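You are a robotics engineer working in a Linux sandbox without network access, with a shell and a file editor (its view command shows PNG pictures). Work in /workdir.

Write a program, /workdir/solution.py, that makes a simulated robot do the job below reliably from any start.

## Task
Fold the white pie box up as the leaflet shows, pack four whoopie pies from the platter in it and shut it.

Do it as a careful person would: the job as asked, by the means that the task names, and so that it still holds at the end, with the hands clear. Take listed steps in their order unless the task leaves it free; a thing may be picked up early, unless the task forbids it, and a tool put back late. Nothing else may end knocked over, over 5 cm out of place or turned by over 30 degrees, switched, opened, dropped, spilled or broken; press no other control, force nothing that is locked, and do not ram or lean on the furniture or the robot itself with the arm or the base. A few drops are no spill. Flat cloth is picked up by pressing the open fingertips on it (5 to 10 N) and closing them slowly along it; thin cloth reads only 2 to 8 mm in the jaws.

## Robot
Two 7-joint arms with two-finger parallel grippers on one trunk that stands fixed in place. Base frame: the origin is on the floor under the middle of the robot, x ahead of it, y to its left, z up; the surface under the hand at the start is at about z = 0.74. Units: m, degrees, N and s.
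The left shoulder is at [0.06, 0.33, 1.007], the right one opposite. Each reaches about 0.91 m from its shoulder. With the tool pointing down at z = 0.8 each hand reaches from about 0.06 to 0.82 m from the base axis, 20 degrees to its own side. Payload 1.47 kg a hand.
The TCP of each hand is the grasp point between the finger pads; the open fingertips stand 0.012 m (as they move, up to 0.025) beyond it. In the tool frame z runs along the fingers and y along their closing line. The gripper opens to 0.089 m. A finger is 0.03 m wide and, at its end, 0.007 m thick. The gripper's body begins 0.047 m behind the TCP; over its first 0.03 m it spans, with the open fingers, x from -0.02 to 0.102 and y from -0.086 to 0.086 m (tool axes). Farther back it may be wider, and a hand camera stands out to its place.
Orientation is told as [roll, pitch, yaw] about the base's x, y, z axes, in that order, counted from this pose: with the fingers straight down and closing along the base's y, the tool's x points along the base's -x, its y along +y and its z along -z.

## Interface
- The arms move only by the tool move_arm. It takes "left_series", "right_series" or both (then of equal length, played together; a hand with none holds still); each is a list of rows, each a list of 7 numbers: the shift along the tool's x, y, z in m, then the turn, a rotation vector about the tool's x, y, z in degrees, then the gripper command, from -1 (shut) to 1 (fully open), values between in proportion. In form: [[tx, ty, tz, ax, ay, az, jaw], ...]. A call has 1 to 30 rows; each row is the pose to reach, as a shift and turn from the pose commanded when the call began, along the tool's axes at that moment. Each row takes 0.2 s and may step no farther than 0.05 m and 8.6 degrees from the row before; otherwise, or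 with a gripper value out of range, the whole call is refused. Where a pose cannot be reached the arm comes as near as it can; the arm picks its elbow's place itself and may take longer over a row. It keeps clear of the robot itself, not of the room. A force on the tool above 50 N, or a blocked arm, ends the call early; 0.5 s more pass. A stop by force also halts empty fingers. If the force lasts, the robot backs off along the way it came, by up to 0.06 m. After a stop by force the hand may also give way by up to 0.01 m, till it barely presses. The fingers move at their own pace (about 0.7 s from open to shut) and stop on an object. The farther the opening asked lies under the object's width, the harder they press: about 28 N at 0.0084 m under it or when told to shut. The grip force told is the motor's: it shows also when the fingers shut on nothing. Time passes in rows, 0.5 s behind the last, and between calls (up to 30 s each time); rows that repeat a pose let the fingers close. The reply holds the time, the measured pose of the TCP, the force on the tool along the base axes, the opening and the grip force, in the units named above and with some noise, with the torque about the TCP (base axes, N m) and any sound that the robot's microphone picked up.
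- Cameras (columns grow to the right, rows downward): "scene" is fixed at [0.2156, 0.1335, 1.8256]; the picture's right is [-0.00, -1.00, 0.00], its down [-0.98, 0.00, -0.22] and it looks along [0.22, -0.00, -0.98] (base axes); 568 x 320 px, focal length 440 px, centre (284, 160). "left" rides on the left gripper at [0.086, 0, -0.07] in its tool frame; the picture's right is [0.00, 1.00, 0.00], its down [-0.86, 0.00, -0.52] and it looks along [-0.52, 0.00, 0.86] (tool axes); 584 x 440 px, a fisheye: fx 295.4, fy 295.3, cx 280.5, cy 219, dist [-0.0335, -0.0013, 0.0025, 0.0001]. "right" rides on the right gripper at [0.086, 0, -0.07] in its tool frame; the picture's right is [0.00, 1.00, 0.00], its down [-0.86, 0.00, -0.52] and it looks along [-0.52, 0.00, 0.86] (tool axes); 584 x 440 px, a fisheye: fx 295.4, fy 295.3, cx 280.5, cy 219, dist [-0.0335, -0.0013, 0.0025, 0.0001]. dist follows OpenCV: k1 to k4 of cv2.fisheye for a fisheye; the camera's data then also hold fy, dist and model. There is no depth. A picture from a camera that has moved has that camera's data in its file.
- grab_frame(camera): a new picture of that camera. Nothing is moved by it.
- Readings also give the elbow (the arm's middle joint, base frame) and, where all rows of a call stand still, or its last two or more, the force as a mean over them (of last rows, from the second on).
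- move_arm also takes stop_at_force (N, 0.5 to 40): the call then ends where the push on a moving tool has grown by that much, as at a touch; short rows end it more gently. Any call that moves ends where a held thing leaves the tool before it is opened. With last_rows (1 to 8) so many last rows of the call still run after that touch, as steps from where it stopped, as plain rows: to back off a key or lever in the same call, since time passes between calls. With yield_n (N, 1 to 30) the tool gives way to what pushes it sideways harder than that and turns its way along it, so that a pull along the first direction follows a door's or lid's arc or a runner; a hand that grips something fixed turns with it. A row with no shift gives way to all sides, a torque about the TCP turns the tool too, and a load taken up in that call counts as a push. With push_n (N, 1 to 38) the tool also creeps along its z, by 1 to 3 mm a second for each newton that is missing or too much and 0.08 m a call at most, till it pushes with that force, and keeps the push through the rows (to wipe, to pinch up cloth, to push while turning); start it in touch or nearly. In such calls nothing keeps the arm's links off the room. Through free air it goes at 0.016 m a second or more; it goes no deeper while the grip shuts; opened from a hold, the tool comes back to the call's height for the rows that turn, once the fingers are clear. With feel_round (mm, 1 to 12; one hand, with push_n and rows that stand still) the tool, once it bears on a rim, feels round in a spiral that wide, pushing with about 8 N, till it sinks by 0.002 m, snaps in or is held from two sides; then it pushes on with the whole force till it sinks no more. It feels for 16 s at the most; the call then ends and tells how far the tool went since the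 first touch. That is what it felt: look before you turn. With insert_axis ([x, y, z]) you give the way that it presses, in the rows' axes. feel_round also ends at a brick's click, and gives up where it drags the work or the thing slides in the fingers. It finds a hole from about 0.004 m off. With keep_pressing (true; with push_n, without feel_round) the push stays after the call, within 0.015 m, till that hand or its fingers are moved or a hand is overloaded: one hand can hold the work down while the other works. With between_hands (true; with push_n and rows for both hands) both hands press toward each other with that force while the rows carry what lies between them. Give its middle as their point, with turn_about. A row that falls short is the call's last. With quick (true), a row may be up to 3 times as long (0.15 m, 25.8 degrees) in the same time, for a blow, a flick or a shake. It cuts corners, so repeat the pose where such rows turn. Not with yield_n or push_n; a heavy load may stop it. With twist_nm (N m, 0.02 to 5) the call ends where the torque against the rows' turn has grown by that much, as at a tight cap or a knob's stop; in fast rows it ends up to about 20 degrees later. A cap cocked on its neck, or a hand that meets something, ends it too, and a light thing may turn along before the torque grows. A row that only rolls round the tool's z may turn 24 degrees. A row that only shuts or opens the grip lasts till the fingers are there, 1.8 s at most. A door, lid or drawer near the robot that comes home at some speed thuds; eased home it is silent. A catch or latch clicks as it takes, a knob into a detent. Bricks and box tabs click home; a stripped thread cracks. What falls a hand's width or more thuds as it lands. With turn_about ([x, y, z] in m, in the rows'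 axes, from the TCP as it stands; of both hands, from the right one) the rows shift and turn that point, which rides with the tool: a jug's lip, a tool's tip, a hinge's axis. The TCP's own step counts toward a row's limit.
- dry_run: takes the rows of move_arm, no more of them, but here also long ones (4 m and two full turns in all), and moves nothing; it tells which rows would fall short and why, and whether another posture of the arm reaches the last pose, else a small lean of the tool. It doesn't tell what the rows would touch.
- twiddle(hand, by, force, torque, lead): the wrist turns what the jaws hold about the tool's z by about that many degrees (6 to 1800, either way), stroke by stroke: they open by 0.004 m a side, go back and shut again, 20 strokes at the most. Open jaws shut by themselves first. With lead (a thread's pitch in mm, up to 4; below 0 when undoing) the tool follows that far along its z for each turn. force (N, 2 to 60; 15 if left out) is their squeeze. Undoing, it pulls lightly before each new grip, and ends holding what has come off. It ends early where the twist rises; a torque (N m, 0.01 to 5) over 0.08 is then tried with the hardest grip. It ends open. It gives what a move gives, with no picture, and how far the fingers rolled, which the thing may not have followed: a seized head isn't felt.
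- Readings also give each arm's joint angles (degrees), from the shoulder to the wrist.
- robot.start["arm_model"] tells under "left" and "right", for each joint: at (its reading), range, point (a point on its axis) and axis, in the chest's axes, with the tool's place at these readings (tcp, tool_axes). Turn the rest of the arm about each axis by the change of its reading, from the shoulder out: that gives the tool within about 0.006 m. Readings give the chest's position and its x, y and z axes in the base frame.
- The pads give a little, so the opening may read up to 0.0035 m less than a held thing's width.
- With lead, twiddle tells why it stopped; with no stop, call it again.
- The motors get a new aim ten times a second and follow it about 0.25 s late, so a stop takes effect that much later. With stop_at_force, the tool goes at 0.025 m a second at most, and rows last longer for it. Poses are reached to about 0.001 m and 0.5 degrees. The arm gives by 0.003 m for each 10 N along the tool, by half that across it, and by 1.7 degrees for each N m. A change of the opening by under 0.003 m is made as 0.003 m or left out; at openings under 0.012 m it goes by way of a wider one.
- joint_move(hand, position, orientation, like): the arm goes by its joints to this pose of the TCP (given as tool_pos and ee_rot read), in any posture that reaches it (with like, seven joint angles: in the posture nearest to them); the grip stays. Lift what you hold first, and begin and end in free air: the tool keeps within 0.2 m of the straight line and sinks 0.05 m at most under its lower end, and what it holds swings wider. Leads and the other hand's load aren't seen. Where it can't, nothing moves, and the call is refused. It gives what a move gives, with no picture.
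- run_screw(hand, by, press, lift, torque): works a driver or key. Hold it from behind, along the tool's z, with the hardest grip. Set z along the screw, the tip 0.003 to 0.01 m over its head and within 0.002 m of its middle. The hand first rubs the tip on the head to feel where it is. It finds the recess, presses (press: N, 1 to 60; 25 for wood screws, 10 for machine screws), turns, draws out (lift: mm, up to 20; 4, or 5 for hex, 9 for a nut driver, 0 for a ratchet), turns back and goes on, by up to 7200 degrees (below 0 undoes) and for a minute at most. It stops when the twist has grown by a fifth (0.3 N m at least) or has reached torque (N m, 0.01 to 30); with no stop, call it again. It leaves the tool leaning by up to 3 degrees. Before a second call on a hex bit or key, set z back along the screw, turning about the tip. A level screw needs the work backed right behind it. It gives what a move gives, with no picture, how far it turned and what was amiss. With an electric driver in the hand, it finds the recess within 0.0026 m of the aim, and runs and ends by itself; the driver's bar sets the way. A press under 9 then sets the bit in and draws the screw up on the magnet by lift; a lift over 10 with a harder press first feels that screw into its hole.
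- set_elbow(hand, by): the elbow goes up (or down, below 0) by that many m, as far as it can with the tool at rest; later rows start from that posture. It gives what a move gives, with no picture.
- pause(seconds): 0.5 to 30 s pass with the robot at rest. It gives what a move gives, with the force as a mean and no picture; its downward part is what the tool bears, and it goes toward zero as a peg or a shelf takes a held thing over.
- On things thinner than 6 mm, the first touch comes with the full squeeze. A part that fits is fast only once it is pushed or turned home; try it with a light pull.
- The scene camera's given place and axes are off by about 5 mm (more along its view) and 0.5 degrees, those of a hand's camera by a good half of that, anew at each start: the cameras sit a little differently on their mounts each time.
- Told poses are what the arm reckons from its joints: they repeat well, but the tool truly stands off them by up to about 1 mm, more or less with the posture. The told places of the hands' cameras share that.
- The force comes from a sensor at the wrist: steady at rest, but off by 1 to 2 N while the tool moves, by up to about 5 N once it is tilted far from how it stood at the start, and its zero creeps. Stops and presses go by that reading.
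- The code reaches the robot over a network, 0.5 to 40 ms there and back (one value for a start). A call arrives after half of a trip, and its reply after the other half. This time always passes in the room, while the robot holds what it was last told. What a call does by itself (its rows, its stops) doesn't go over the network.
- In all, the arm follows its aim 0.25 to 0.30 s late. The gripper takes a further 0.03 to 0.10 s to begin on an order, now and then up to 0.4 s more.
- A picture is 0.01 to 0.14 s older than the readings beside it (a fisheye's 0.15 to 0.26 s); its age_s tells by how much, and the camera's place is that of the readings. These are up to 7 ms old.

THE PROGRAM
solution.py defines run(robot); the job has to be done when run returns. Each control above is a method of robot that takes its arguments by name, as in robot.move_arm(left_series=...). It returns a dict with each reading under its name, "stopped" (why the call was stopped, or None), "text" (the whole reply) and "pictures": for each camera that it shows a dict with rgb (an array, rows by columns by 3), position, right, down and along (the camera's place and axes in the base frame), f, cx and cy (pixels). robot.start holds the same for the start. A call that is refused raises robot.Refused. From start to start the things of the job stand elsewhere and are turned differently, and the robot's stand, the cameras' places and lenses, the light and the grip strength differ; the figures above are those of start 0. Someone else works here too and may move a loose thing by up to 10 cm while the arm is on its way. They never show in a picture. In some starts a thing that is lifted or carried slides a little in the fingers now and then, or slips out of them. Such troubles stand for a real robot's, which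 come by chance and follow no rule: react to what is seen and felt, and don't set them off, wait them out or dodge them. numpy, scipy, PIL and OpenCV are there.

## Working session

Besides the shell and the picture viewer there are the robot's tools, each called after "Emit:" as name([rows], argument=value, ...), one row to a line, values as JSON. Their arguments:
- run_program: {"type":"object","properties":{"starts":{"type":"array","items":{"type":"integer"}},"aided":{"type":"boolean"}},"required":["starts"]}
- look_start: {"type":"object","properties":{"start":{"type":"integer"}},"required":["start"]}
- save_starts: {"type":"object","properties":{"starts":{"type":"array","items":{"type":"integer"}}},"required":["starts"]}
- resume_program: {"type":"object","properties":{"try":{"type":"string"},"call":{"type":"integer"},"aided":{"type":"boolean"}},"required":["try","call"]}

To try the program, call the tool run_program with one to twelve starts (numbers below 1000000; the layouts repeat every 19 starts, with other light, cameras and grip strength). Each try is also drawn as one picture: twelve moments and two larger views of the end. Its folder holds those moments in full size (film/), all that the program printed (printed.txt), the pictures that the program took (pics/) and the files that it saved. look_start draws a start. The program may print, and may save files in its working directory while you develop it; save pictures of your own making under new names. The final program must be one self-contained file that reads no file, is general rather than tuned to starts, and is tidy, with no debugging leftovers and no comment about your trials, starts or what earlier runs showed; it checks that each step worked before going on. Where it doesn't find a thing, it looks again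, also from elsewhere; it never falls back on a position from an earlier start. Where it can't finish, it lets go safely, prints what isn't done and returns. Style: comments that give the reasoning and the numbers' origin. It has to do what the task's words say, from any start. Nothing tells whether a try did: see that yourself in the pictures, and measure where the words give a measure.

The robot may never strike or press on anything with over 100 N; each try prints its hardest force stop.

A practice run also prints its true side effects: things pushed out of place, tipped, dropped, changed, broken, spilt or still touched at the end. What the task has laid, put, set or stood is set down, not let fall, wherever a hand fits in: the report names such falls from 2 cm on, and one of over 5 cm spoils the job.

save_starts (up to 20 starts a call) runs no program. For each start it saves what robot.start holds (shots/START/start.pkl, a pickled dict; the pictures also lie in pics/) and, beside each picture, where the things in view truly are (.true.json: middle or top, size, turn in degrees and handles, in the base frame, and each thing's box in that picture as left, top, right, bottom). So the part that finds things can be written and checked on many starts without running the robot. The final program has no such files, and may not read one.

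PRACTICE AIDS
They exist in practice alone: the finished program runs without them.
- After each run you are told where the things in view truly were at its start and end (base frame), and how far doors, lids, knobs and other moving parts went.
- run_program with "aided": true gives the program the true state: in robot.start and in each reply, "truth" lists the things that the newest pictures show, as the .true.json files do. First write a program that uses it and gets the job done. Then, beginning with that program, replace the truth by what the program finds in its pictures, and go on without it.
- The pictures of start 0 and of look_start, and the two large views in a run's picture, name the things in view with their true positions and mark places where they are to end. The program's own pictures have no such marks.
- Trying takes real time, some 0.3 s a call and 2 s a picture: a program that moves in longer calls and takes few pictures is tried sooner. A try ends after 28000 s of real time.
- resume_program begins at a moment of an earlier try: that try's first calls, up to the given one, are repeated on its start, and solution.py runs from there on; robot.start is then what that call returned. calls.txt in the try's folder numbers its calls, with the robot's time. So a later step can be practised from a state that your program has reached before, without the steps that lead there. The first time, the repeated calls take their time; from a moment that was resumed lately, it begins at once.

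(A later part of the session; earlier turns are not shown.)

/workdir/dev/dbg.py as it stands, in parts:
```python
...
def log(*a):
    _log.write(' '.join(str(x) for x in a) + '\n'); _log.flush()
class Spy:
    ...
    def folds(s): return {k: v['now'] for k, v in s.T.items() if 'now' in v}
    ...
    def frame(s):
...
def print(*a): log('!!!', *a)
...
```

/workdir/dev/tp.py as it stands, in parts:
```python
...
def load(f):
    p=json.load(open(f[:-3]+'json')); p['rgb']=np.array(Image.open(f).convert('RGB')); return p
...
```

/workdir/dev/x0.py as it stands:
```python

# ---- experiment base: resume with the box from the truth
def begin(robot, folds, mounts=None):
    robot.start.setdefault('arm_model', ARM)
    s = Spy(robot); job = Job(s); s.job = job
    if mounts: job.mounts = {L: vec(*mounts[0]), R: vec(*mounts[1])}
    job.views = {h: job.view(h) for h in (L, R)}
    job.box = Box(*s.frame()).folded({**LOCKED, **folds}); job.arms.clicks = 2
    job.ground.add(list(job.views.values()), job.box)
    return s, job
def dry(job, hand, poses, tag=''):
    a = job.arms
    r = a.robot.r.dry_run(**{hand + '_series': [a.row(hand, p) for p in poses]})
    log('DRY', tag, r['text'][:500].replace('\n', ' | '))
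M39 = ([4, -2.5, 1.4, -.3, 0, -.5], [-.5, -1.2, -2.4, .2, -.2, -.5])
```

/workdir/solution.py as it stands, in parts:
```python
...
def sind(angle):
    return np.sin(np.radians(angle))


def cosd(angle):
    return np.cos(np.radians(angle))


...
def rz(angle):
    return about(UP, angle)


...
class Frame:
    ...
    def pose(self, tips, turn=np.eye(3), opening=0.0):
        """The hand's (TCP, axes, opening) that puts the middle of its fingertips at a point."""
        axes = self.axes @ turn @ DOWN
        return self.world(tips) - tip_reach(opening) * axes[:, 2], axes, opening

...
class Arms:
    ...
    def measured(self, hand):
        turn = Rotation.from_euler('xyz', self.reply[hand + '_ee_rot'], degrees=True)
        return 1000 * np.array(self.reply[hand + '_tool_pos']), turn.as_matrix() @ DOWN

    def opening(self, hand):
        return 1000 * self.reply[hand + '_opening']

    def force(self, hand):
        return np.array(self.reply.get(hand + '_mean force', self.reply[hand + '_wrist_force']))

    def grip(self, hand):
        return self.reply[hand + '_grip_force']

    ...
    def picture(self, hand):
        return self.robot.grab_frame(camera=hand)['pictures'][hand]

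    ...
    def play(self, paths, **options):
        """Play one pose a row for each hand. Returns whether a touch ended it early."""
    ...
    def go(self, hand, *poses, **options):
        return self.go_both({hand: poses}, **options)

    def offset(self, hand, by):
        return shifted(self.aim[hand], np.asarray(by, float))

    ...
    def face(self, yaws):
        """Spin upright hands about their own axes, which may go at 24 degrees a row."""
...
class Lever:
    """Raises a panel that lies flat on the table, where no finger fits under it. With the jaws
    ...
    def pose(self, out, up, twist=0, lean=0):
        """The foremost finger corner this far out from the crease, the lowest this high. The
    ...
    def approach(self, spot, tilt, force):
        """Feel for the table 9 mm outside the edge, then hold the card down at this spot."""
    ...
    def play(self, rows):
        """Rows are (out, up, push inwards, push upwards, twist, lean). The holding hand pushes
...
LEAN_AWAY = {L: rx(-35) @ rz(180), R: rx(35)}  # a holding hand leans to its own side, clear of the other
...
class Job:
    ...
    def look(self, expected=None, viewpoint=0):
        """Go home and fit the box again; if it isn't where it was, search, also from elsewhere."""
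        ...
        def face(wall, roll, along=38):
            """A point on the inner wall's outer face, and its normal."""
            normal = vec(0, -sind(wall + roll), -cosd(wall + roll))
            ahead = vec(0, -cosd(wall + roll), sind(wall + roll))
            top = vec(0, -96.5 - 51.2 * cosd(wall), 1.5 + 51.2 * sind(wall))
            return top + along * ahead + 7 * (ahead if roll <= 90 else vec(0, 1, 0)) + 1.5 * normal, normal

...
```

```bash
cd /workdir; ls pics | head -80; ls runs | tail -20; cat dev/dbg.py
```

```text
050_start32
050_start33
050_start36
050_start38
051_start27
051_start39
051_start40
051_start41
052_start42
052_start43
052_start44
052_start45
052_start46
052_start47
052_start48
052_start49
052_start50
052_start51
053_start39
054_start39


# ================================================================= development hooks
import sys, traceback, functools, pickle
np.set_printoptions(suppress=True, precision=1, linewidth=200)
_log = open('log.txt', 'w')
def log(*a):
    _log.write(' '.join(str(x) for x in a) + '\n'); _log.flush()
class Spy:
    def __init__(s, robot):
        s.r = robot; s.start = robot.start; s.Refused = robot.Refused; s.n = 0; s.T = {}; s.pies = []; s.job = None; s.V = []
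    def __getattr__(s, name):
        def call(**kw):
            try: r = getattr(s.r, name)(**kw); s.n += 1
            except s.Refused as e: log('   >> REFUSED', name, str(e)[:300]); raise
            if name == 'joint_move':
                h = kw['hand']; log('   jm', s.n, h, 't%.0f' % r['time_s'], np.array(r[h + '_joint angles']).round(), 'elbow', r[h + '_elbow'][2], 'err', (np.array(r[h + '_tool_pos']) - kw['position']) * 1000)
            t = r.get('truth')
            if t:
                t = t['things'] if isinstance(t, dict) else t
                s.pies = [x for x in t if x['name'] == 'whoopie pie']
                s.T = {x['name'].replace('white pie box ', '').replace('left ', 'near ').replace('right ', 'far ').replace('lid wing', 'wing').replace('lid flap', 'flap'): x for x in t}
            if name == 'grab_frame' and s.job:
                s.V.append((s.n, kw['camera'], sys._getframe(3).f_code.co_name, dict(s.job.mounts), s.job.box and (s.job.box.place, s.job.box.folds), s.frame(), s.folds(), [p['centre'] for p in s.pies])); pickle.dump(s.V, open('views.pkl', 'wb'))
            if name != 'grab_frame':
                extra = [l[:260] for l in r['text'].split('\n') if not l.startswith(('left_', 'right_', 'time_s', 'chest', 'left joints', 'right joints')) and 'as much as was asked' not in l and 'stops so far' not in l]
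                if extra: log('   >>', s.n, extra)
                f = sys._getframe(1); where = []
                while f and len(where) < 2:
                    if f.f_code.co_qualname.split('.')[0] in ('Job', 'Lever'): where.append('%s:%d' % (f.f_code.co_name, f.f_lineno))
                    f = f.f_back
                if s.job and s.job.box and where and name == 'move_arm' and not where[0].startswith('home'):
                    a = s.job.arms; old = a.reply; a.reply = r; F = s.job.box
                    log('     #%d t%.0f' % (s.n, r['time_s']), '<'.join(where), *['| %s %s F%s w%.1f g%.1f j7 %.0f e%.0f' % (h[0], F.local(a.tips(h)), a.force(h) @ F.axes, a.opening(h), r[h + '_grip_force'], r[h + '_joint angles'][6], r[h + '_elbow'][2] * 1000) for h in (L, R) if h + '_series' in kw], s.changed())
                    a.reply = old
            return r
        return call
    def folds(s): return {k: v['now'] for k, v in s.T.items() if 'now' in v}
    def changed(s):
        old = s.__dict__.setdefault('old', {}); new = s.folds()
        if 'white pie box' in s.T:
            b = s.T['white pie box']; new.update(X=b['centre'][0] * 1000, Y=b['centre'][1] * 1000, Z=b['centre'][2] * 1000, yaw=b['yaw'])
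        c = {k: round(v, 1) for k, v in new.items() if abs(v - old.get(k, 0)) > 1.5}; old.update(c)
        return c or ''
    def frame(s):
        P = {'front wall': (0, -96.5), 'back wall': (0, 96.5), 'near side': (-91.5, 0), 'far side': (91.5, 0), 'white pie box': (0, 0)}
        K = [k for k in P if k in s.T]
        if 'white pie box' not in K: return None
        U = np.array([P[k] for k in K], float); X = np.array([s.T[k].get('pivot', s.T[k]['centre'])[:2] for k in K]) * 1000
        if len(K) < 3: return vec(*X[-1], s.T['white pie box']['yaw'])
        u = U - U.mean(0); x = X - X.mean(0)
        yaw = np.degrees(np.arctan2((u[:, 0] * x[:, 1] - u[:, 1] * x[:, 0]).sum(), (u * x).sum()))
        return vec(*(X.mean(0) - rz(yaw)[:2, :2] @ U.mean(0)), yaw)
def _wrap(name):
    orig = getattr(Job, name)
    def f(self, *a, **k):
        orig(self, *a, **k); q = _Q[-1]; s = self.arms.robot; t = s.frame(); tf = s.folds()
        log('#%d %s' % (s.n, name.upper()), 'q', q if q is None else round(float(q), 2), self.box.place, 'err', None if t is None else self.box.place - t,
            {n: (round(float(v)), tf.get(n)) for n, v in self.box.folds.items() if (abs(v - tf[n]) > 3 if n in tf else False) or (a and a[0] and n in a[0])},
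            'clicks', self.arms.clicks, 't%.0f' % self.arms.reply['time_s'], [tuple(np.round(self.box.local(np.array(p['centre']) * 1000)).astype(int).tolist()) + ((p['tilt'],) if p['tilt'] else ()) for p in s.pies] if name == 'survey' or self.box.folds['back wall'] else '',
            'J', *[np.array(self.arms.reply[h + '_joint angles']).round().astype(int) for h in (L, R)])
        if name == 'survey': log('   mounts', self.mounts)
        if TRUTH and t is not None:
            self.box = Box(*t, {n: (tf.get(n, v) if v else 0.0) for n, v in self.box.folds.items()})
        return q
    setattr(Job, name, f)
_wrap('look'); _wrap('survey')
def _step(name):
    orig = getattr(Job, name)
    def f(self, *a, **k):
        log('== %s' % name, *[x for x in a if not isinstance(x, list)], 'call', self.arms.robot.n, *([len(a[0]), a[0][-1].place] if name.startswith('slide') else []))
        return orig(self, *a, **k)
    setattr(Job, name, f)
for _n in 'raise_side fold_ears raise_front roll_front crease_wing crease_flap raise_lid pack_pie shut slide_blank slide_tray'.split(): _step(_n)
_pies_in = Job.pies_in
def _pi(self, view):
    P = _pies_in(self, view); s = self.arms.robot; T = np.array([p['centre'] for p in s.pies]).reshape(-1, 3) * 1000 - (0, 0, 14)
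    log('   pies', [(p.round().astype(int).tolist(), (p - T[np.linalg.norm(T - p, axis=1).argmin()]).round(1).tolist() if len(T) else None) for p in P])
    return P
Job.pies_in = _pi
_fit_box = fit_box
def fit_box(views, box, spread, mounts=None):
    b, q = _fit_box(views, box, spread, mounts)
    if mounts: _Q.append(q)
    if len(views) == 1: log('   confirm q %.2f' % q, b.place - box.place)
    return b, q
_Q = []; _fit_step = fit_step
def fit_step(*a):
    r = _fit_step(*a); _Q.append(r[1]); return r
def print(*a): log('!!!', *a)
TRUTH = False
def run(robot):
    s = Spy(robot); job = Job(s); s.job = job
    try: job.run()
    except Exception: log(traceback.format_exc())
    log('END', s.n, job.arms.reply['time_s'], s.folds())
```

View /workdir/runs/054_start39/film.png

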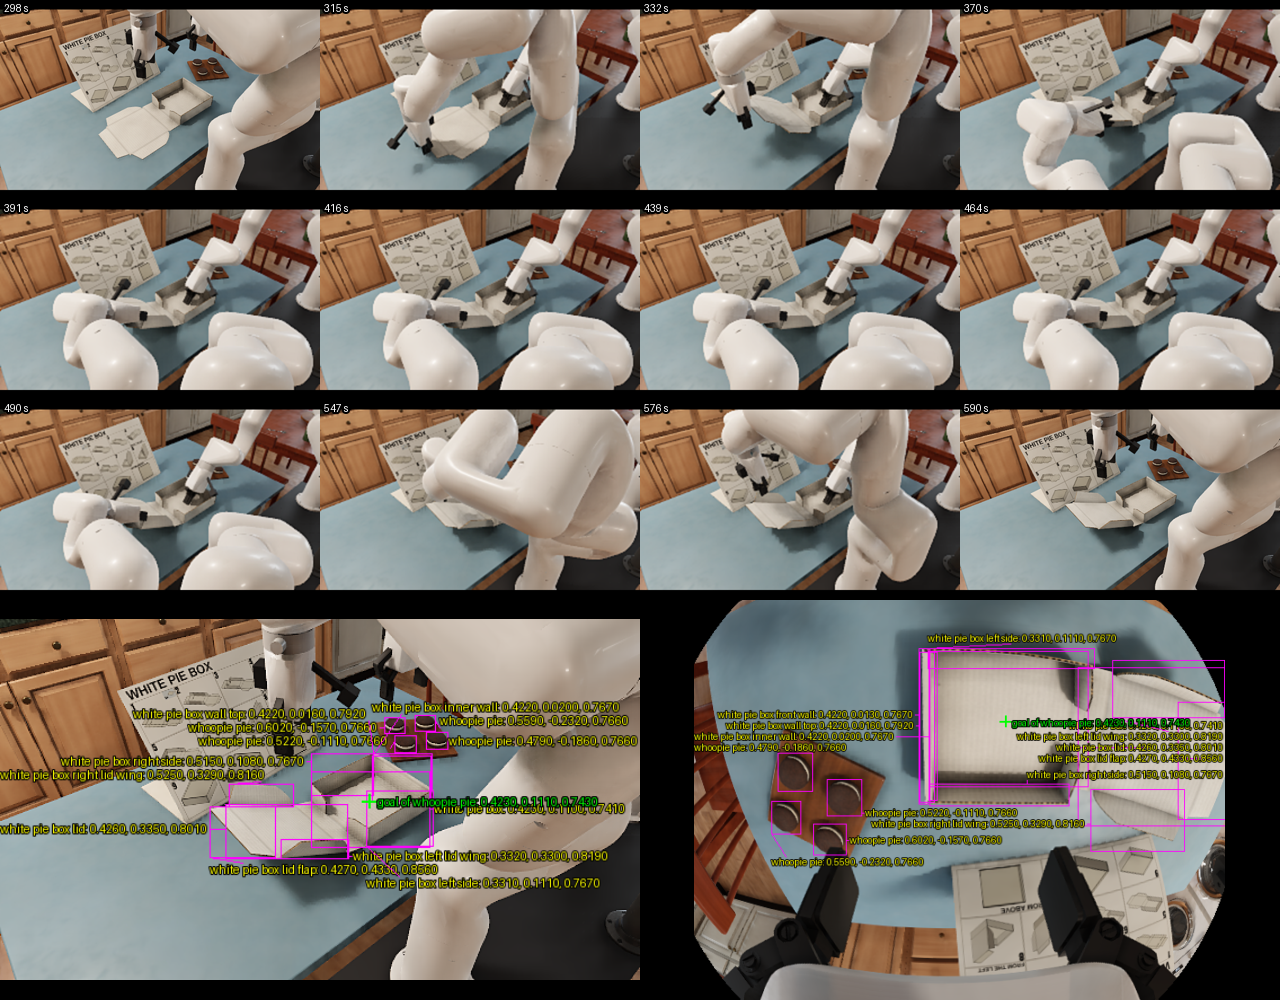

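```bash
cd /workdir; ls runs | head -30; ls /tmp/*.png 2>/dev/null | head -50; ls runs/001*/pics runs/002*/pics 2>/dev/null | head -60
```

```text
002_start0
003_start0
004_start0
005_start0
006_start0
007_start0
008_start0
009_start0
010_start0
011_start0
012_start0
013_start0
014_start0
015_start0
016_start0
017_start0
018_start0
019_start0
020_start0
021_start0
022_start0
023_start0
024_start0
025_start0
026_start0
027_start0
029_start0
030_start0
031_start0
032_start0
/tmp/m.png
/tmp/m1.png
/tmp/m2.png
runs/002_start0/pics:
000_left.json
000_left.png
000_right.json
000_right.png
000_scene.json
000_scene.png
002_left.json
002_left.png
004_left.json
004_left.png
007_left.json
007_left.png
009_left.json
009_left.png
011_left.json
011_left.png
014_left.json
014_left.png
016_left.json
016_left.png
018_left.json
018_left.png
021_left.json
021_left.png
```

```bash
cd /workdir; cat mont.py; python - <<'E'
import glob,cv2,numpy as np
fs=sorted(glob.glob('runs/002_start0/pics/0*_left.png'))[1:]
ims=[cv2.imread(f) for f in fs]
while len(ims)%3: ims.append(np.zeros_like(ims[0]))
M=np.vstack([np.hstack(ims[i:i+3]) for i in range(0,len(ims),3)])
cv2.imwrite('/tmp/m.png',M); print(fs,M.shape)
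E
```

```text
import sys,glob
from PIL import Image,ImageDraw
def mont(fs,out,cols=3,rot=True,scale=1.0):
    ims=[Image.open(f).convert('RGB') for f in fs]
    ims=[im.rotate(180) if (rot and 'scene' not in f and 'film' not in f) else im for im,f in zip(ims,fs)]
    ims=[im.resize((int(im.width*scale),int(im.height*scale)),Image.LANCZOS) for im in ims]
    W=max(i.width for i in ims);H=max(i.height for i in ims)
    M=Image.new('RGB',(W*cols,H*((len(ims)+cols-1)//cols)))
    for i,(im,f) in enumerate(zip(ims,fs)):
        ImageDraw.Draw(im).text((3,3),f.split('/')[-1],fill=(255,255,0))
        M.paste(im,((i%cols)*W,(i//cols)*H))
    M.save(out)
if __name__=='__main__':
    mont(sys.argv[3:],sys.argv[1],int(sys.argv[2]))
['runs/002_start0/pics/002_left.png', 'runs/002_start0/pics/004_left.png', 'runs/002_start0/pics/007_left.png', 'runs/002_start0/pics/009_left.png', 'runs/002_start0/pics/011_left.png', 'runs/002_start0/pics/014_left.png', 'runs/002_start0/pics/016_left.png', 'runs/002_start0/pics/018_left.png', 'runs/002_start0/pics/021_left.png'] (1320, 1752, 3)
```

View /tmp/m.png

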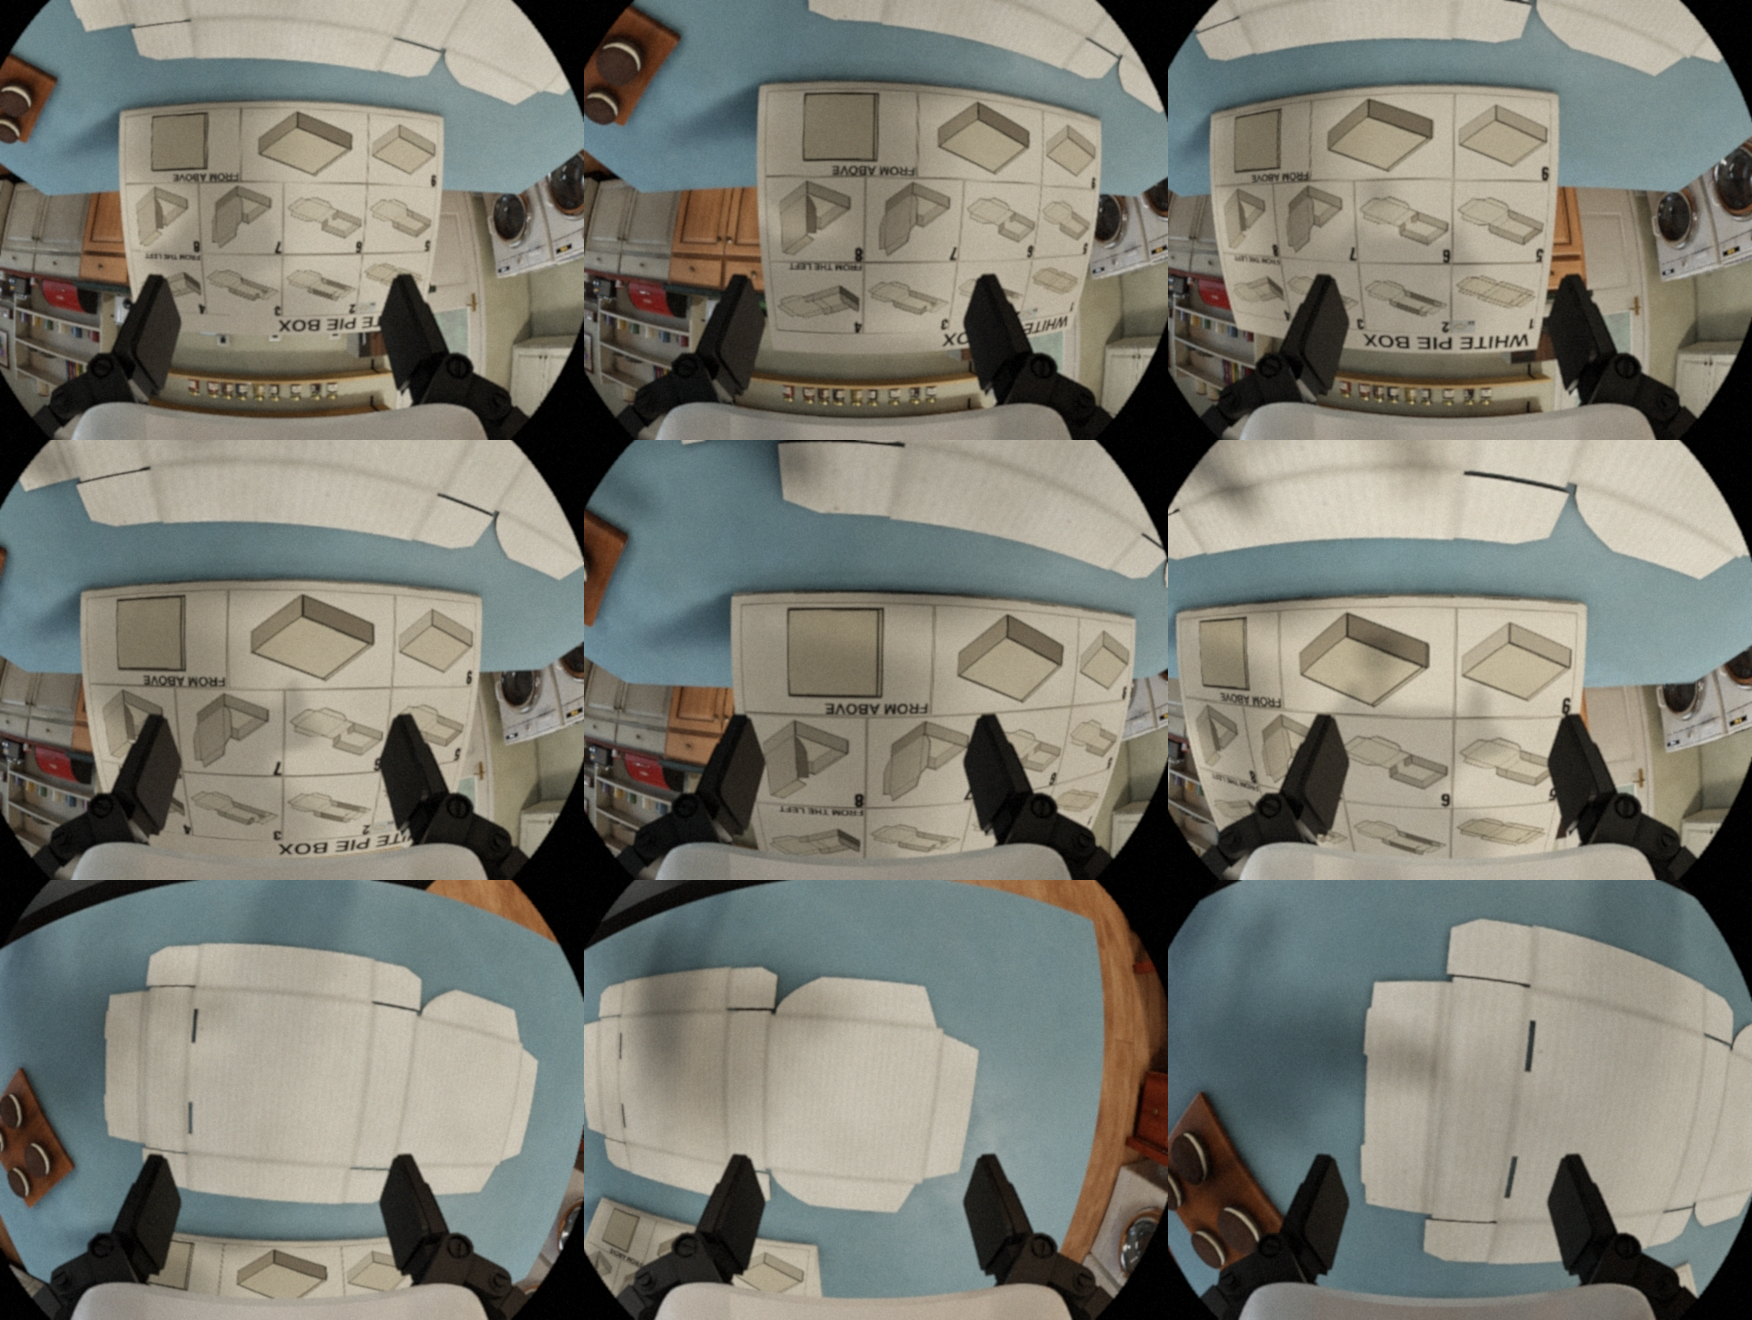

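```bash
cd /workdir; cp -r src dev/src_055; cat src/b_vision.py src/c_ground.py
```

```text
# ---------------------------------------------------------------------------------- seeing

CELL = 3.0                           # the table is mapped in cells of this size,
MAP_CORNER = vec(100, -520)          # from this corner on, over all that the arms can work on
MAP_SHAPE = (250, 460)
MAP_POINTS = np.dstack([*(MAP_CORNER[:, None, None] + CELL * np.indices(MAP_SHAPE)),
                        np.full(MAP_SHAPE, TABLE)])
GRIPPER_ROW = 375                    # the gripper's body fills a hand's picture from this row on
MOUNT_SPREAD = vec(2.5, 2.5, 4, 0.3, 0.3, 0.3)  # stated error of a hand camera's place and axes


def cells(points):
    """(column, row) in the map."""
    return ((np.asarray(points)[..., :2] - MAP_CORNER) / CELL)[..., ::-1]


def sample(image, at):
    at = np.asarray(at, np.float32)
    return cv2.remap(image, at[..., 0], at[..., 1], cv2.INTER_LINEAR)


def fill(polygons):
    mask = np.zeros(MAP_SHAPE, np.uint8)
    for polygon in polygons:
        hull = cv2.convexHull(np.round(cells(polygon) * 16).astype(np.int32))
        cv2.fillConvexPoly(mask, hull, 1, shift=4)
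    return mask


def grown(mask, by):
    size = 2 * int(round(abs(by) / CELL)) + 1
    disc = cv2.getStructuringElement(cv2.MORPH_ELLIPSE, (size, size))
    return (cv2.dilate if by > 0 else cv2.erode)(mask.astype(np.uint8), disc)


def blueness(rgb):
    return (rgb[..., 2] - rgb[..., 0]) / (rgb[..., 2] + rgb[..., 0] + 10)


def colour_levels(above):
    """The brightness under which colour is mere noise (the black fingers, deep shade), and the
    blueness of card and of table: the two clusters that are left when brown things are left out."""
    work = (np.abs(MAP_POINTS[..., :2] - (430, 200)) < (200, 480)).all(-1)
    dark = 0.2 * np.percentile(above[work, 0], 95)
    plain = blueness(above[work & (above[..., 2] > dark) & (blueness(above) > -0.22)])
    if len(plain) < 1000:
        raise Trouble('the table is not in view')
    levels = np.percentile(plain, (10, 80))
    for _ in range(3):
        bluer = plain > np.mean(levels)
        levels = np.median(plain[~bluer]), np.median(plain[bluer])
    return dark, *levels


class View:
    """A hand camera's picture. The table is blue, the card neutral and the platter and pies brown,
    so blueness tells them apart in any shade. Its levels are taken from the picture itself, or for
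    a close picture from an earlier, wider view of the same camera."""

    def __init__(self, hand, picture, mount, wider=None):
        self.hand, self.picture = hand, picture
        self.rgb = np.asarray(picture['rgb'], np.float32).copy()
        self.rgb[GRIPPER_ROW:] = 0
        self.remount(mount)
        above = self.from_above()
        self.levels = wider.levels if wider else colour_levels(above)
        self.dark, card, table = self.levels
        self.table_ratio = (1 - table) / (1 + table)
        self.contrast = table - card
        # Glare bleaches the table to about 0.4 of the contrast, so the divide lies below that.
        rise = (blueness(above) - card) / self.contrast
        self.taken = (above.max(-1) > self.dark) & (rise < 0.3)
        self.cardness = np.clip((0.3 - rise) / 0.12, -1, 1) * (above[..., 2] > self.dark) * (rise > -1.5)

    def remount(self, mount):
        """Correct the camera's told place and axes by a shift and a turn in its own axes."""
        told = np.array([self.picture[key] for key in ('right', 'down', 'along')])
        self.eye = np.array(self.picture['position']) * 1000 + mount[:3] @ told
        self.axes = about(mount[3:], 1) @ told

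    def pixels(self, points):
        x, y, z = np.moveaxis((points - self.eye) @ self.axes.T, -1, 0)
        lens, radius = self.picture, np.hypot(x, y) + 1e-9
        angle = np.arctan2(radius, z)
        scale = angle * np.polyval([*lens['dist'][::-1], 1], angle ** 2) / radius
        return np.stack([lens['cx'] + lens['f'] * scale * x, lens['cy'] + lens['fy'] * scale * y], -1)

    def from_above(self, height=0.0):
        return cv2.GaussianBlur(sample(self.rgb, self.pixels(MAP_POINTS + height * UP)), (0, 0), 0.7)

    def shadow(self, points):
        """Where on the table the camera sees these points."""
        scale = (self.eye[2] - TABLE) / np.maximum(self.eye[2] - points[..., 2:], 20)
        return self.eye[:2] + (points[..., :2] - self.eye[:2]) * scale

    def silhouette(self, box):
        return fill(self.shadow(corners) for corners in box.corners().values())

    def rim(self, box):
        """Points on the box's outline against the table, each as a blend of two of its corners,
        with the way along the outline and the way out of it."""
        corners, hulls, first = list(box.corners().values()), [], 0
        flat = self.shadow(np.vstack(corners))
        ends, blend = [], []
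        for panel in corners:
            own = flat[first:first + len(panel)].astype(np.float32)
            hull = first + cv2.convexHull(own, clockwise=False, returnPoints=False)[:, 0]
            hulls.append(flat[hull])
            first += len(panel)
            for a, b in zip(hull, np.roll(hull, -1)):
                count = int(np.linalg.norm(panel[a - first] - panel[b - first]) / 6)
                ends += [(a, b)] * count
                blend += [(k + 0.5) / count for k in range(count)]
        ends, blend = np.array(ends), np.array(blend)[:, None]
        along = flat[ends[:, 1]] - flat[ends[:, 0]]
        along /= np.linalg.norm(along, axis=1, keepdims=True) + 1e-9
        out = along[:, ::-1] * (1, -1)
        at = self.shadow(blended(box, ends, blend))
        probes = at[:, None] + out[:, None] * vec(1, 4, 8)[:, None]
        free = np.ones(len(at), bool)
        for hull in hulls:
            inward = (np.roll(hull, -1, 0) - hull)[:, ::-1] * (-1, 1)
            free &= ~(probes @ inward.T >= (hull * inward).sum(1)).all(-1).any(-1)
        return ends[free], blend[free], at[free], along[free], out[free]

    def edges(self, box, reach):
        """Look across the outline for the step from card to table, up to reach pixels away."""
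        ends, blend, *flat = self.rim(box)
        at, along, out = (np.c_[part, np.zeros(len(part))] for part in flat)
        start = self.pixels(at + TABLE * UP)
        normal = (self.pixels(at + along + TABLE * UP) - start)[:, ::-1] * (1, -1)
        normal *= np.sign((normal * (self.pixels(at + out + TABLE * UP) - start)).sum(1))[:, None]
        normal /= np.linalg.norm(normal, axis=1, keepdims=True) + 1e-9
        offsets = np.arange(-reach - 4, reach + 4.1, 0.5)
        line = start[:, None] + normal[:, None] * offsets[:, None]
        rgb = sum(sample(self.rgb, line + k * normal[:, None, ::-1] * (1, -1)) for k in (-1.5, 0, 1.5)) / 3
        # This mix is zero on the table, lit or shaded, and blurs evenly across an edge.
        warmth = rgb[..., 0] - self.table_ratio * rgb[..., 2]
        weights = np.exp(-(np.arange(1, 9) / 4.0) ** 2) * np.arange(1, 9)
        size = len(offsets) - 16
        step = sum(w * (warmth[:, 8 - k:8 - k + size] - warmth[:, 8 + k:8 + k + size])
                   for k, w in enumerate(weights / weights.sum(), 1))
        rows, best = np.arange(len(step)), step[:, 1:-1].argmax(1) + 1
        before, peak, after = (step[rows, best + k] for k in (-1, 0, 1))
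        found = offsets[8 + best] + 0.25 * (after - before) / np.maximum(2 * peak - before - after, 1e-6)
        inside, outside = rgb[rows, best + 1], rgb[rows, best + 15]
        lit = rgb[..., 2].min(1) > self.dark
        on_table = warmth[rows, best + 15] < 1.4 * self.contrast * outside[:, 2]
        good = (lit & on_table & (peak >= np.maximum(before, after))
                & (peak > 0.4 * self.contrast * np.maximum(inside[:, 2], outside[:, 2])))
        target = start + normal * found[:, None]
        return Edges(self, ends[good], blend[good], normal[good], target[good], lit.sum())


def blended(box, ends, blend):
    corners = np.vstack(list(box.corners().values()))
    return corners[ends[:, 0]] * (1 - blend) + corners[ends[:, 1]] * blend


class Edges:
    """Places in one picture where the card's edge was found, matched to points of the model."""

    def __init__(self, view, ends, blend, normal, target, sought):
        self.view, self.ends, self.blend = view, ends, blend
        self.normal, self.target, self.sought = normal, target, sought

    def misses(self, box):
        pixels = self.view.pixels(blended(box, self.ends, self.blend))
        return ((pixels - self.target) * self.normal).sum(1)


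def fit_box(views, box, spread, mounts=None):
    """Fit the box's outline to the pictures. spread tells how far each crease that is to be
    fitted may be off; with mounts, the cameras' mounting errors are fitted too. Returns the box
    and the share of its outline that lies within 1.5 pixels of an edge."""
    names, hands = list(spread), list(mounts or ())
    prior = np.r_[box.place, [box.folds[name] for name in names], np.zeros(6 * len(hands))]
    loose = np.r_[100, 100, 30, list(spread.values()), np.tile(MOUNT_SPREAD, len(hands))]

    def apply(state):
        for hand, mount in zip(hands, state[3 + len(names):].reshape(-1, 6)):
            mounts[hand] = mount
        for view in views if hands else ():
            view.remount(mounts[view.hand])
        return Box(*state[:3], {**box.folds, **dict(zip(names, state[3:]))})

    def misses(state):
        trial = apply(state)
        return np.concatenate([part.misses(trial) for part in edges])

    state = prior.copy()
    for reach in (12, 8, 5, 3, 3):
        edges = [view.edges(apply(state), reach) for view in views]
        miss = misses(state)
        slopes = np.array([misses(state + 0.01 * unit) - miss for unit in np.eye(len(state))]).T / 0.01
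        change = np.zeros(len(state))
        for scale in (reach / 2, reach / 3, reach / 4, reach / 4):
            # Neighbouring points share their errors, so each counts as if good to 2 pixels only.
            weighted = slopes.T / (1 + ((miss + slopes @ change) / scale) ** 2) / 2 ** 2
            change = np.linalg.solve(weighted @ slopes + np.diag(loose ** -2.0),
                                     (prior - state) / loose ** 2 - weighted @ miss)
        state = state + change
    close = (np.abs(misses(state)) < 1.5).sum()
    return apply(state), close / max(sum(part.sought for part in edges), 25)


def search_box(views, box, turns):
    """Slide the box's silhouette over the whole table, at each of these headings, to where its
    rim best divides card from table. Upright panels shift with the viewpoint, hence two rounds."""
    margin = 100
    maps = [np.pad(view.cardness.astype(np.float32), margin) for view in views]
    for _ in range(2):
        found = []
        for yaw in turns:
            trial, score = Box(*box.place[:2], yaw, box.folds), 0
            for view, cardness in zip(views, maps):
                mask = view.silhouette(trial)
                rim = 2.0 * mask - grown(mask, -15) - grown(mask, 15)
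                score = score + cv2.matchTemplate(cardness, rim.astype(np.float32), cv2.TM_CCORR)
            offset = np.array(np.unravel_index(score.argmax(), score.shape)) - margin
            found.append((score.max(), *(box.place[:2] + CELL * offset), yaw))
        box = Box(*max(found)[1:], box.folds)
        turns = box.yaw + vec(-4, -2, 0, 2, 4)
    return box


def fit_step(views, box, expected):
    """Fit the box after a step. The step may have worked, wholly or in part, or not at all; each
    case is tried, and the one whose outline is best borne out by the pictures is taken."""
    halfway = {name: (box.folds[name] + angle) / 2 for name, angle in expected.items()}
    cases = [expected] + [{}, halfway] * bool(expected)
    cases += [{name: expected[name]} for name in expected if len(expected) == 2]
    spread = {name: 20 if name in expected else 2 for name, angle in box.folds.items() if angle or name in expected}
    fits = [fit_box(views, box.folded(case), spread) for case in cases]
    # Fits of one and the same state differ by up to 0.01 in their share.
    box, share = max(fits, key=lambda fit: fit[1] + 0.012 * (fit is fits[0]))
    # A crease bent by only a few degrees springs back flat.
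    return box.folded({name: 0.0 for name, angle in box.folds.items() if angle < 10}), share


PIE_RADIUS, PIE_RIM = 27, 20  # a pie is 54 mm across, and its top cake is widest this far up
PLATTER = 12                  # the platter's thickness


def roundness(view, centres, floor, gap):
    """From 0 to 1: how much of a pie's rim shows round each centre. Card, table and cream are less
    red than the cake; the platter is brighter than it or, in the pie's shadow, redder."""
    angles = np.arange(0, 360, 10)
    ring = np.c_[cosd(angles), sind(angles), 0 * angles]
    smooth = np.log(cv2.GaussianBlur(view.rgb, (0, 0), 0.9) + 8)
    inside, outside = (sample(smooth, view.pixels(centres[:, None] + ring * (PIE_RADIUS + side)))
                       for side in (-gap, gap))
    red, green, blue = np.moveaxis(outside - inside, -1, 0)
    step = np.maximum(red, red - blue) if floor == PLATTER else 2.5 * (green - red)
    return np.tanh(step / 0.25).mean(1)


def find_pies(view, floor, region):
    """The middles of the undersides of the pies that lie at this height in a region of the map."""
    above = cv2.blur(view.from_above(floor + PIE_RIM), (7, 7))
    brown = (above[..., 0] < 2.8 * view.dark) & (np.abs(blueness(above) + 0.27) < 0.19)
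    centres, pies = MAP_POINTS[brown & region] + (floor + PIE_RIM) * UP, []
    scores = roundness(view, centres, floor, 5) if len(centres) else np.zeros(1)
    around = np.array(list(itertools.product(range(-6, 7), range(-6, 7), [0])))
    while scores.max() > 0.76:  # a pie in full view scores over 0.85, a shadow under 0.7
        near = centres[scores.argmax()] + around
        scores[np.linalg.norm(centres - near.mean(0), axis=1) < 1.6 * PIE_RADIUS] = 0
        fine = roundness(view, near, floor, max(1.5, np.linalg.norm(near[0] - view.eye) / 140))
        pies.append(np.average(near, 0, np.maximum(0, fine - fine.max() + 0.05)) - PIE_RIM * UP)
    return pies


def distinct(pies):
    """Of sightings that overlap, the first."""
    return [pie for k, pie in enumerate(pies)
            if all(np.linalg.norm((pie - other)[:2]) > PIE_RADIUS for other in pies[:k])]

class Ground:
    """Which parts of the table are free, gathered from all looks so far."""

    def __init__(self):
        self.table = np.zeros(MAP_SHAPE, bool)
        self.free = np.zeros(MAP_SHAPE, bool)

    def add(self, views, box):
        hidden = [grown(view.silhouette(box), 9) > 0 for view in views]
        blue = np.any([view.cardness < -0.5 for view in views], 0)
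        other = np.any([view.taken & ~mask for view, mask in zip(views, hidden)], 0)
        self.table |= blue
        self.free = blue | np.all(hidden, 0) | ((self.free | np.any(hidden, 0)) & ~other)

    def top(self):
        """The table's top. Bluish patches off the table are small; 2000 cells are a hand's area."""
        _, parts, stats, _ = cv2.connectedComponentsWithStats(grown(self.table, -9))
        large = 1 + np.flatnonzero(stats[1:, cv2.CC_STAT_AREA] > 2000)
        if not len(large):
            raise Trouble('the table is not in view')
        return grown(fill([MAP_POINTS[np.isin(parts, large)]]), 9)

    def room(self):
        """Two maps of distance: to the things on the table, and to the table's edge."""
        def distance(mask):
            mask = mask.astype(np.uint8)
            return CELL * (cv2.distanceTransform(mask, cv2.DIST_L2, 5)
                           - cv2.distanceTransform(1 - mask, cv2.DIST_L2, 5) - 0.5)

        top = self.top()
        things = grown(top, -9) & ~cv2.medianBlur(self.free.astype(np.uint8), 5)
        return distance(things == 0), distance(top)


def patch(u0, u1, v0, v1):
    return np.array([(u, v, 0) for u in np.linspace(u0, u1, 5) for v in np.linspace(v0, v1, 9)])


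# The table that the fingers need beside the card in each step. Half of a fingertip may stand
# over the near edge; on the far side the whole hand has to pass the leaflet.
FOOTROOM = {
    'near side': patch(-170, -142, -30, 30),
    'far side': patch(142, 186, -35, 35),
    'front ears': patch(115, 145, -135, -121),
    'front wall': patch(-35, 35, -250, -205),
    'back ears': patch(115, 145, 121, 135),
    'near wing': patch(-158, -130, 215, 275),
    'far wing': patch(130, 174, 210, 280),
    'flap': patch(-35, 35, 373, 415),
    'front grip': patch(-25, 25, -120, -96),
}
BASE = patch(-92, 92, -97, 97)
SHOULDER = {L: vec(60, 330), R: vec(60, -330)}
LONGEST_REACH = 725  # from a shoulder to upright fingers on the table
# Where a step comes near the limits of the arms' reach, with 12 to 15 mm in hand:
# (step, point in the box's frame, shoulder, least and greatest distance between the two).
REACH = (
    ('near side', (-270, 0), L, 95, np.inf),  # the right hand's camera has to pass the left shoulder
    ('near side', (0, 0), R, 0, 740),         # farther out the two forearms meet
    ('front ears', (130, -128), R, 0, LONGEST_REACH - 12),
    ('back ears', (-130, 128), L, 195, np.inf),  # an arm folds no closer than 180 mm to its shoulder
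    ('near wing', (-156, 245), L, 195, np.inf),
    ('near wing', (22, 228), R, 0, 845),      # a leaning hand reaches farther than an upright one
)


def plan_move(ground, box, needs, wishes, best_y):
    """Frames along which to slide the box so that the next step has room, and if possible the
    later ones too; none if it is well placed. The window for the place is where both arms reach
    every grip of those steps."""
    things, edge = ground.room()
    outline = np.vstack([corners[:-2] + k * (corners[2:] - corners[:-2])
                         for corners in Box(0, 0, 0, box.folds).corners().values()
                         for k in np.linspace(0, 1, 12)])

    def least(room, frame, points):
        return sample(room, cells(frame.world(points))[None]).min()

    def clearance(frame, steps):
        feet = np.vstack([BASE] + [FOOTROOM[step] for step in steps])
        spare = [least(things, frame, outline), least(things, frame, feet), least(edge, frame, feet)]
        for step, point, hand, shortest, longest in REACH:
            distance = np.linalg.norm(frame.world((*point, 0))[:2] - SHOULDER[hand])
            spare += [distance - shortest, longest - distance] if step in steps else []
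        return min(spare)

    def best(steps):
        def merit(frame):
            return min(clearance(frame, steps), 18) - np.abs(frame.place - ideal) @ (0.05, 0.1, 0.4)

        return max((Frame(*(ideal + change)) for change in itertools.product(
            range(-50, 61, 5), range(-20, 41, 10), range(-8, 9, 4))), key=merit)

    ideal = vec(425, best_y, 0)
    if (np.abs(box.place - ideal - (5, 10, 0)) < (60, 35, 10)).all() and clearance(box, needs) > 3:
        return []
    goal = best(needs + wishes)
    if clearance(goal, needs + wishes) < 7:
        goal = best(needs)
    if clearance(goal, needs) < 0:
        raise Trouble('there is no room on the table to work on the box')

    def way(back, aside, turned):
        via = Frame(*(box.place + (-back, aside, turned * (goal.yaw - box.yaw))))
        return box.towards(via, 10) + via.towards(goal, 10) if back or aside else box.towards(goal, 10)

    def safety(frames):
        # The start can't be chosen, so near it the card only has to come no closer to anything.
        rooms = [min(least(things, frame, outline), least(edge, frame, BASE) + 40) for frame in frames]
        return min(np.min(rooms + 2.0 * np.maximum(0, 4 - np.arange(len(rooms)))), 10) - 0.1 * len(frames)

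    return max(itertools.starmap(way, itertools.product((0, 20, 40, -20), (0, 20, 40), (0, 0.5))), key=safety)
```

```bash
cd /workdir; cat show.sh; grep -n "LOOK\|MARK\|END" runs/053_start39/log.txt | cut -c1-300; grep -n "^ *#" runs/053_start39/log.txt | sed -n 6,20p | cut -c1-260; python - <<'E'
import pickle,json,glob
s=pickle.load(open(sorted(glob.glob('shots/*/start.pkl'))[0],'rb'))
print(s['arm_model']['left']['range'])
for d in sorted(glob.glob('shots/*'),key=lambda d:int(d.split('/')[1]))[:19]:
    f=glob.glob(d+'/pics/*scene.true.json')
    t=json.load(open(f[0])); t=t['things'] if isinstance(t,dict) else t
    print(d,[(x['name'],x['centre'],x['size'],x['yaw']) for x in t if 'pie' not in x['name']])
E
```

```text
#!/bin/bash
# compact view of a run's log
for d in "$@"; do echo "== $d held:$(grep -c 'held thing' $d/log.txt) $(grep '^END' $d/log.txt | cut -c1-16) picks:$(grep -c '== pack_pie' $d/log.txt)"; grep -E '!!!|>>|Traceback|Error' $d/log.txt | grep -vE 'heard: click(, click)?.\]|held thing|holds four' | cut -c1-200; done
17:#28 LOOK q 0.8 [425.9 129.6  -0.1] err [ 0.9  0.6 -0.1] {'back wall': (33, None), 'lid': (0, 14.1)} clicks 2 t344 [(97, -240, 26), (134, -361, 26), (54, -316, 26), (177, -286, 26)] J [  21  -22  -15  132   -6   70 -136] [  47    8   -2  100    0   72 -135]
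18:MARK 28
25:END 48 {'wall top': 87.4, 'lid': 14.1, 'front wall': 89.4, 'near front ear': 89.6, 'inner wall': 91.8, 'far back ear': 83.0, 'near back ear': 84.1, 'back wall': 22.4, 'far side': 89.1, 'near side': 89.1}
6:     #10 t312 hold:963<approach:784 | r [-14.5  10.3   5.7] F[-0.1  0.1  0.2] w0.0 g15.6 j7 -171 e1211 
7:     #11 t313 hold:964<approach:784 | r [-14.4   9.8   4.2] F[ 2.4  2.3 15.5] w0.0 g15.8 j7 -168 e1205 
8:     #12 t315 play:791 | l [ -1.4 391.1   0.5] F[-0.4  6.4  2.6] w40.3 g0.2 j7 69 e1282 | r [-14.5   9.8   4.1] F[ 1.5 -2.9 16.5] w0.0 g16.5 j7 -162 e1203 
9:     #13 t318 play:791 | l [ -0.4 390.6   4.4] F[1.3 4.5 0.1] w40.9 g1.0 j7 66 e1276 | r [-14.7   9.7   4.1] F[ 1.1 -3.5 17.1] w0.0 g15.9 j7 -162 e1203 
10:     #14 t319 play:791 | l [ -0.6 387.9  36.3] F[1.5 4.7 0.1] w40.9 g1.4 j7 66 e1286 | r [-14.7   9.7   4.1] F[ 1.4 -3.2 16.6] w0.0 g16.4 j7 -162 e1203 
11:     #15 t322 play:791 | l [ -1.2 353.  134.7] F[-0.1  1.5  0. ] w40.3 g0.5 j7 67 e1302 | r [-14.9   9.8   4.1] F[ 2.  -0.1 14.9] w0.0 g16.1 j7 -157 e1201 {'flap': 2.3, 'back wall': 15.7}
12:     #16 t324 play:791 | l [ -0.9 260.9 228.1] F[-0.9  1.2  0.7] w40.3 g0.0 j7 76 e1304 | r [-14.9   9.7   4.2] F[ 1.2  0.9 14.8] w0.0 g15.5 j7 -157 e1201 {'back wall': 33.9}
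13:     #17 t326 play:791 | l [ -0.6 113.9 266.2] F[-0.8  0.5  0.2] w40.3 g0.0 j7 94 e1303 | r [-14.9   9.7   4.2] F[ 1.5  0.7 14.9] w0.0 g15.9 j7 -157 e1201 {'near back ear': 87.3, 'back wall': 60.5}
14:     #18 t329 play:791 | l [ -0.6 114.2 266.3] F[-0.5  0.6  0.1] w40.3 g0.5 j7 94 e1303 | r [-14.9   9.7   4.2] F[ 1.2  0.3 15.2] w0.0 g16.4 j7 -157 e1201 
15:     #19 t332 play:791 | l [ -1.9 363.5 111.2] F[-0.8 -0.   0.1] w40.3 g0.0 j7 66 e1300 | r [-14.9   9.7   4.2] F[ 0.7 -0.7 17.3] w0.0 g16.1 j7 -157 e1201 {'near back ear': 84.1, 'back wall': 22.5}
17:#28 LOOK q 0.8 [425.9 129.6  -0.1] err [ 0.9  0.6 -0.1] {'back wall': (33, None), 'lid': (0, 14.1)} clicks 2 t344 [(97, -240, 26), (134, -361, 26), (54, -316, 26), (177, -286, 26)] J [  21  -22  -15  132   -6   70 -136] [  47    8   -2  100    0   72 -135]
[[-175.0, 175.0], [-116.0, 118.0], [-175.0, 175.0], [-3.0, 181.0], [-175.0, 175.0], [-95.0, 178.0], [-175.0, 175.0]]
shots/0 [('platter', [0.537, -0.167, 0.746], [0.175, 0.19, 0.012], 32.0), ('leaflet', [0.745, 0.223, 0.873], [0.42, 0.193, 0.265], -92.0)]
shots/1 [('platter', [0.541, -0.171, 0.746], [0.175, 0.19, 0.012], 60.0)]
shots/2 [('platter', [0.522, -0.137, 0.746], [0.175, 0.19, 0.012], -58.0), ('leaflet', [0.687, 0.251, 0.873], [0.42, 0.193, 0.265], -88.0)]
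shots/3 [('leaflet', [0.768, 0.185, 0.873], [0.42, 0.193, 0.265], -95.0), ('platter', [0.406, -0.27, 0.746], [0.175, 0.19, 0.012], -147.0)]
shots/4 [('platter', [0.494, -0.193, 0.746], [0.175, 0.19, 0.012], -25.0)]
shots/5 [('platter', [0.37, -0.131, 0.746], [0.175, 0.19, 0.012], -64.0)]
shots/6 [('platter', [0.451, -0.199, 0.746], [0.175, 0.19, 0.012], 4.0)]
shots/7 []
shots/8 [('leaflet', [0.763, 0.341, 0.873], [0.42, 0.193, 0.265], -74.0), ('platter', [0.555, -0.122, 0.746], [0.175, 0.19, 0.012], -119.0)]
shots/9 [('platter', [0.544, -0.127, 0.746], [0.175, 0.19, 0.012], 95.0)]
shots/10 [('platter', [0.472, -0.279, 0.746], [0.175, 0.19, 0.012], -116.0)]
shots/11 [('platter', [0.554, -0.201, 0.746], [0.175, 0.19, 0.012], -129.0)]
shots/12 [('platter', [0.449, -0.258, 0.746], [0.175, 0.19, 0.012], 32.0)]
shots/13 [('platter', [0.505, -0.187, 0.746], [0.175, 0.19, 0.012], -92.0)]
shots/14 [('platter', [0.439, -0.153, 0.746], [0.175, 0.19, 0.012], -156.0)]
shots/15 [('leaflet', [0.696, 0.299, 0.873], [0.42, 0.193, 0.265], -90.0), ('platter', [0.357, -0.147, 0.746], [0.175, 0.19, 0.012], -88.0)]
shots/16 [('platter', [0.44, -0.174, 0.746], [0.175, 0.19, 0.012], -20.0)]
shots/17 [('platter', [0.617, -0.12, 0.746], [0.175, 0.19, 0.012], -91.0)]
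shots/18 [('platter', [0.422, -0.133, 0.746], [0.175, 0.19, 0.012], -151.0), ('leaflet', [0.734, 0.229, 0.873], [0.42, 0.193, 0.265], -75.0)]
```

```bash
cd /workdir; cat > dev/x3.py <<'E'
def catch(self):
    length, push = self.length, self.push
    self.play([(length + 4, 0, 0, -2, 5)] + [(length, 0, push * k, -2.5, 5) for k in (0, 0.3, 0.65, 1, 1)])
    self.edge += (self.arms.measured(self.hand)[0] - self.pose(length, 0, 5)[0]) @ self.box.axes @ self.out
    def lift(angle): return self.lift * np.interp(angle, (0, 14, 60, 90), (0, 1, 0.75, 0.65))
    gap = 7; first = np.degrees(gap / length)
    rows = [(length, 0, push, lift(first * k) - 1, 5, 8 * k) for k in (0.1, 0.25, 0.45, 0.65, 0.85, 1)]
    rows += [(length, 0, 0.9 * push, lift(first) - 1, twist, 8) for twist in (3, 1, -1, -3, -5)]
    for angle in np.linspace(first, 30, int(length / 15))[1:]:
        inwards = min(0.9 * push, 1.25 * lift(angle) / sind(angle))
        rows.append((length * cosd(angle), length * sind(angle) - gap, inwards, max(-1, (lift(angle) - inwards * sind(angle)) / cosd(angle)), -5, 8))
    self.play(rows)
def rep(s, job, tag):
    a = job.arms; f = s.folds()
    log('##', s.n, tag, [f.get(k) for k in ('back wall', 'lid', 'flap', 'near wing', 'far wing')], 'F', (a.force(L) @ job.box.axes), 'M', np.array(a.reply['left_moment']).round(2).tolist(), 'w %.1f g %.1f' % (a.opening(L), a.grip(L)), np.array(a.reply['left_joint angles']).round().astype(int), s.frame())
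def run(robot):
    s, job = begin(robot, {'near back ear': 84, 'far back ear': 83}, M39); a = job.arms; box = job.box
    try:
        a.face({L: 270})
        lever = Lever(job, L, 'back wall', (0, 96.5), (0, 1), (1, 0), 276.5, 1.2, 6, rz(-90))
        lever.approach((-15, 15), LEAN_AWAY[R], 20)
        catch(lever); rep(s, job, 30)
        def row(A):
            w = min(88, 0.645 * A)
            return (51.2 * cosd(w) + max(225 * cosd(A), 200 * cosd(A)), 51.2 * sind(w) + 200 * sind(A), 1, 0, -5, 8)
        for lo, hi in ((45, 66), (66, 94), (94, 122), (122, 140)):
            lever.play([row(A) for A in np.arange(lo, hi, 7)]); rep(s, job, np.arange(lo, hi, 7)[-1]); a.picture(R)
        lever.play([row(136)] * 15); rep(s, job, 'held')
        lever.play([row(A) for A in np.arange(129, 45, -7)]); rep(s, job, 'back')
        a.go(L, a.offset(L, box.axes @ (0, 20, 0)), a.offset(L, box.axes @ (0, 20, 100)))
        globals()['HOME_HEIGHT'] = 280
        job.look({'back wall': 38, 'lid': 25})
        log('MARK', s.n)
    except Exception: log(traceback.format_exc())
    log('END', s.n, s.folds())
E
cat src/*.py dev/dbg.py dev/arm.py dev/x0.py dev/x3.py > solution.py; python -c "import solution"
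```

```text
(no output)
```

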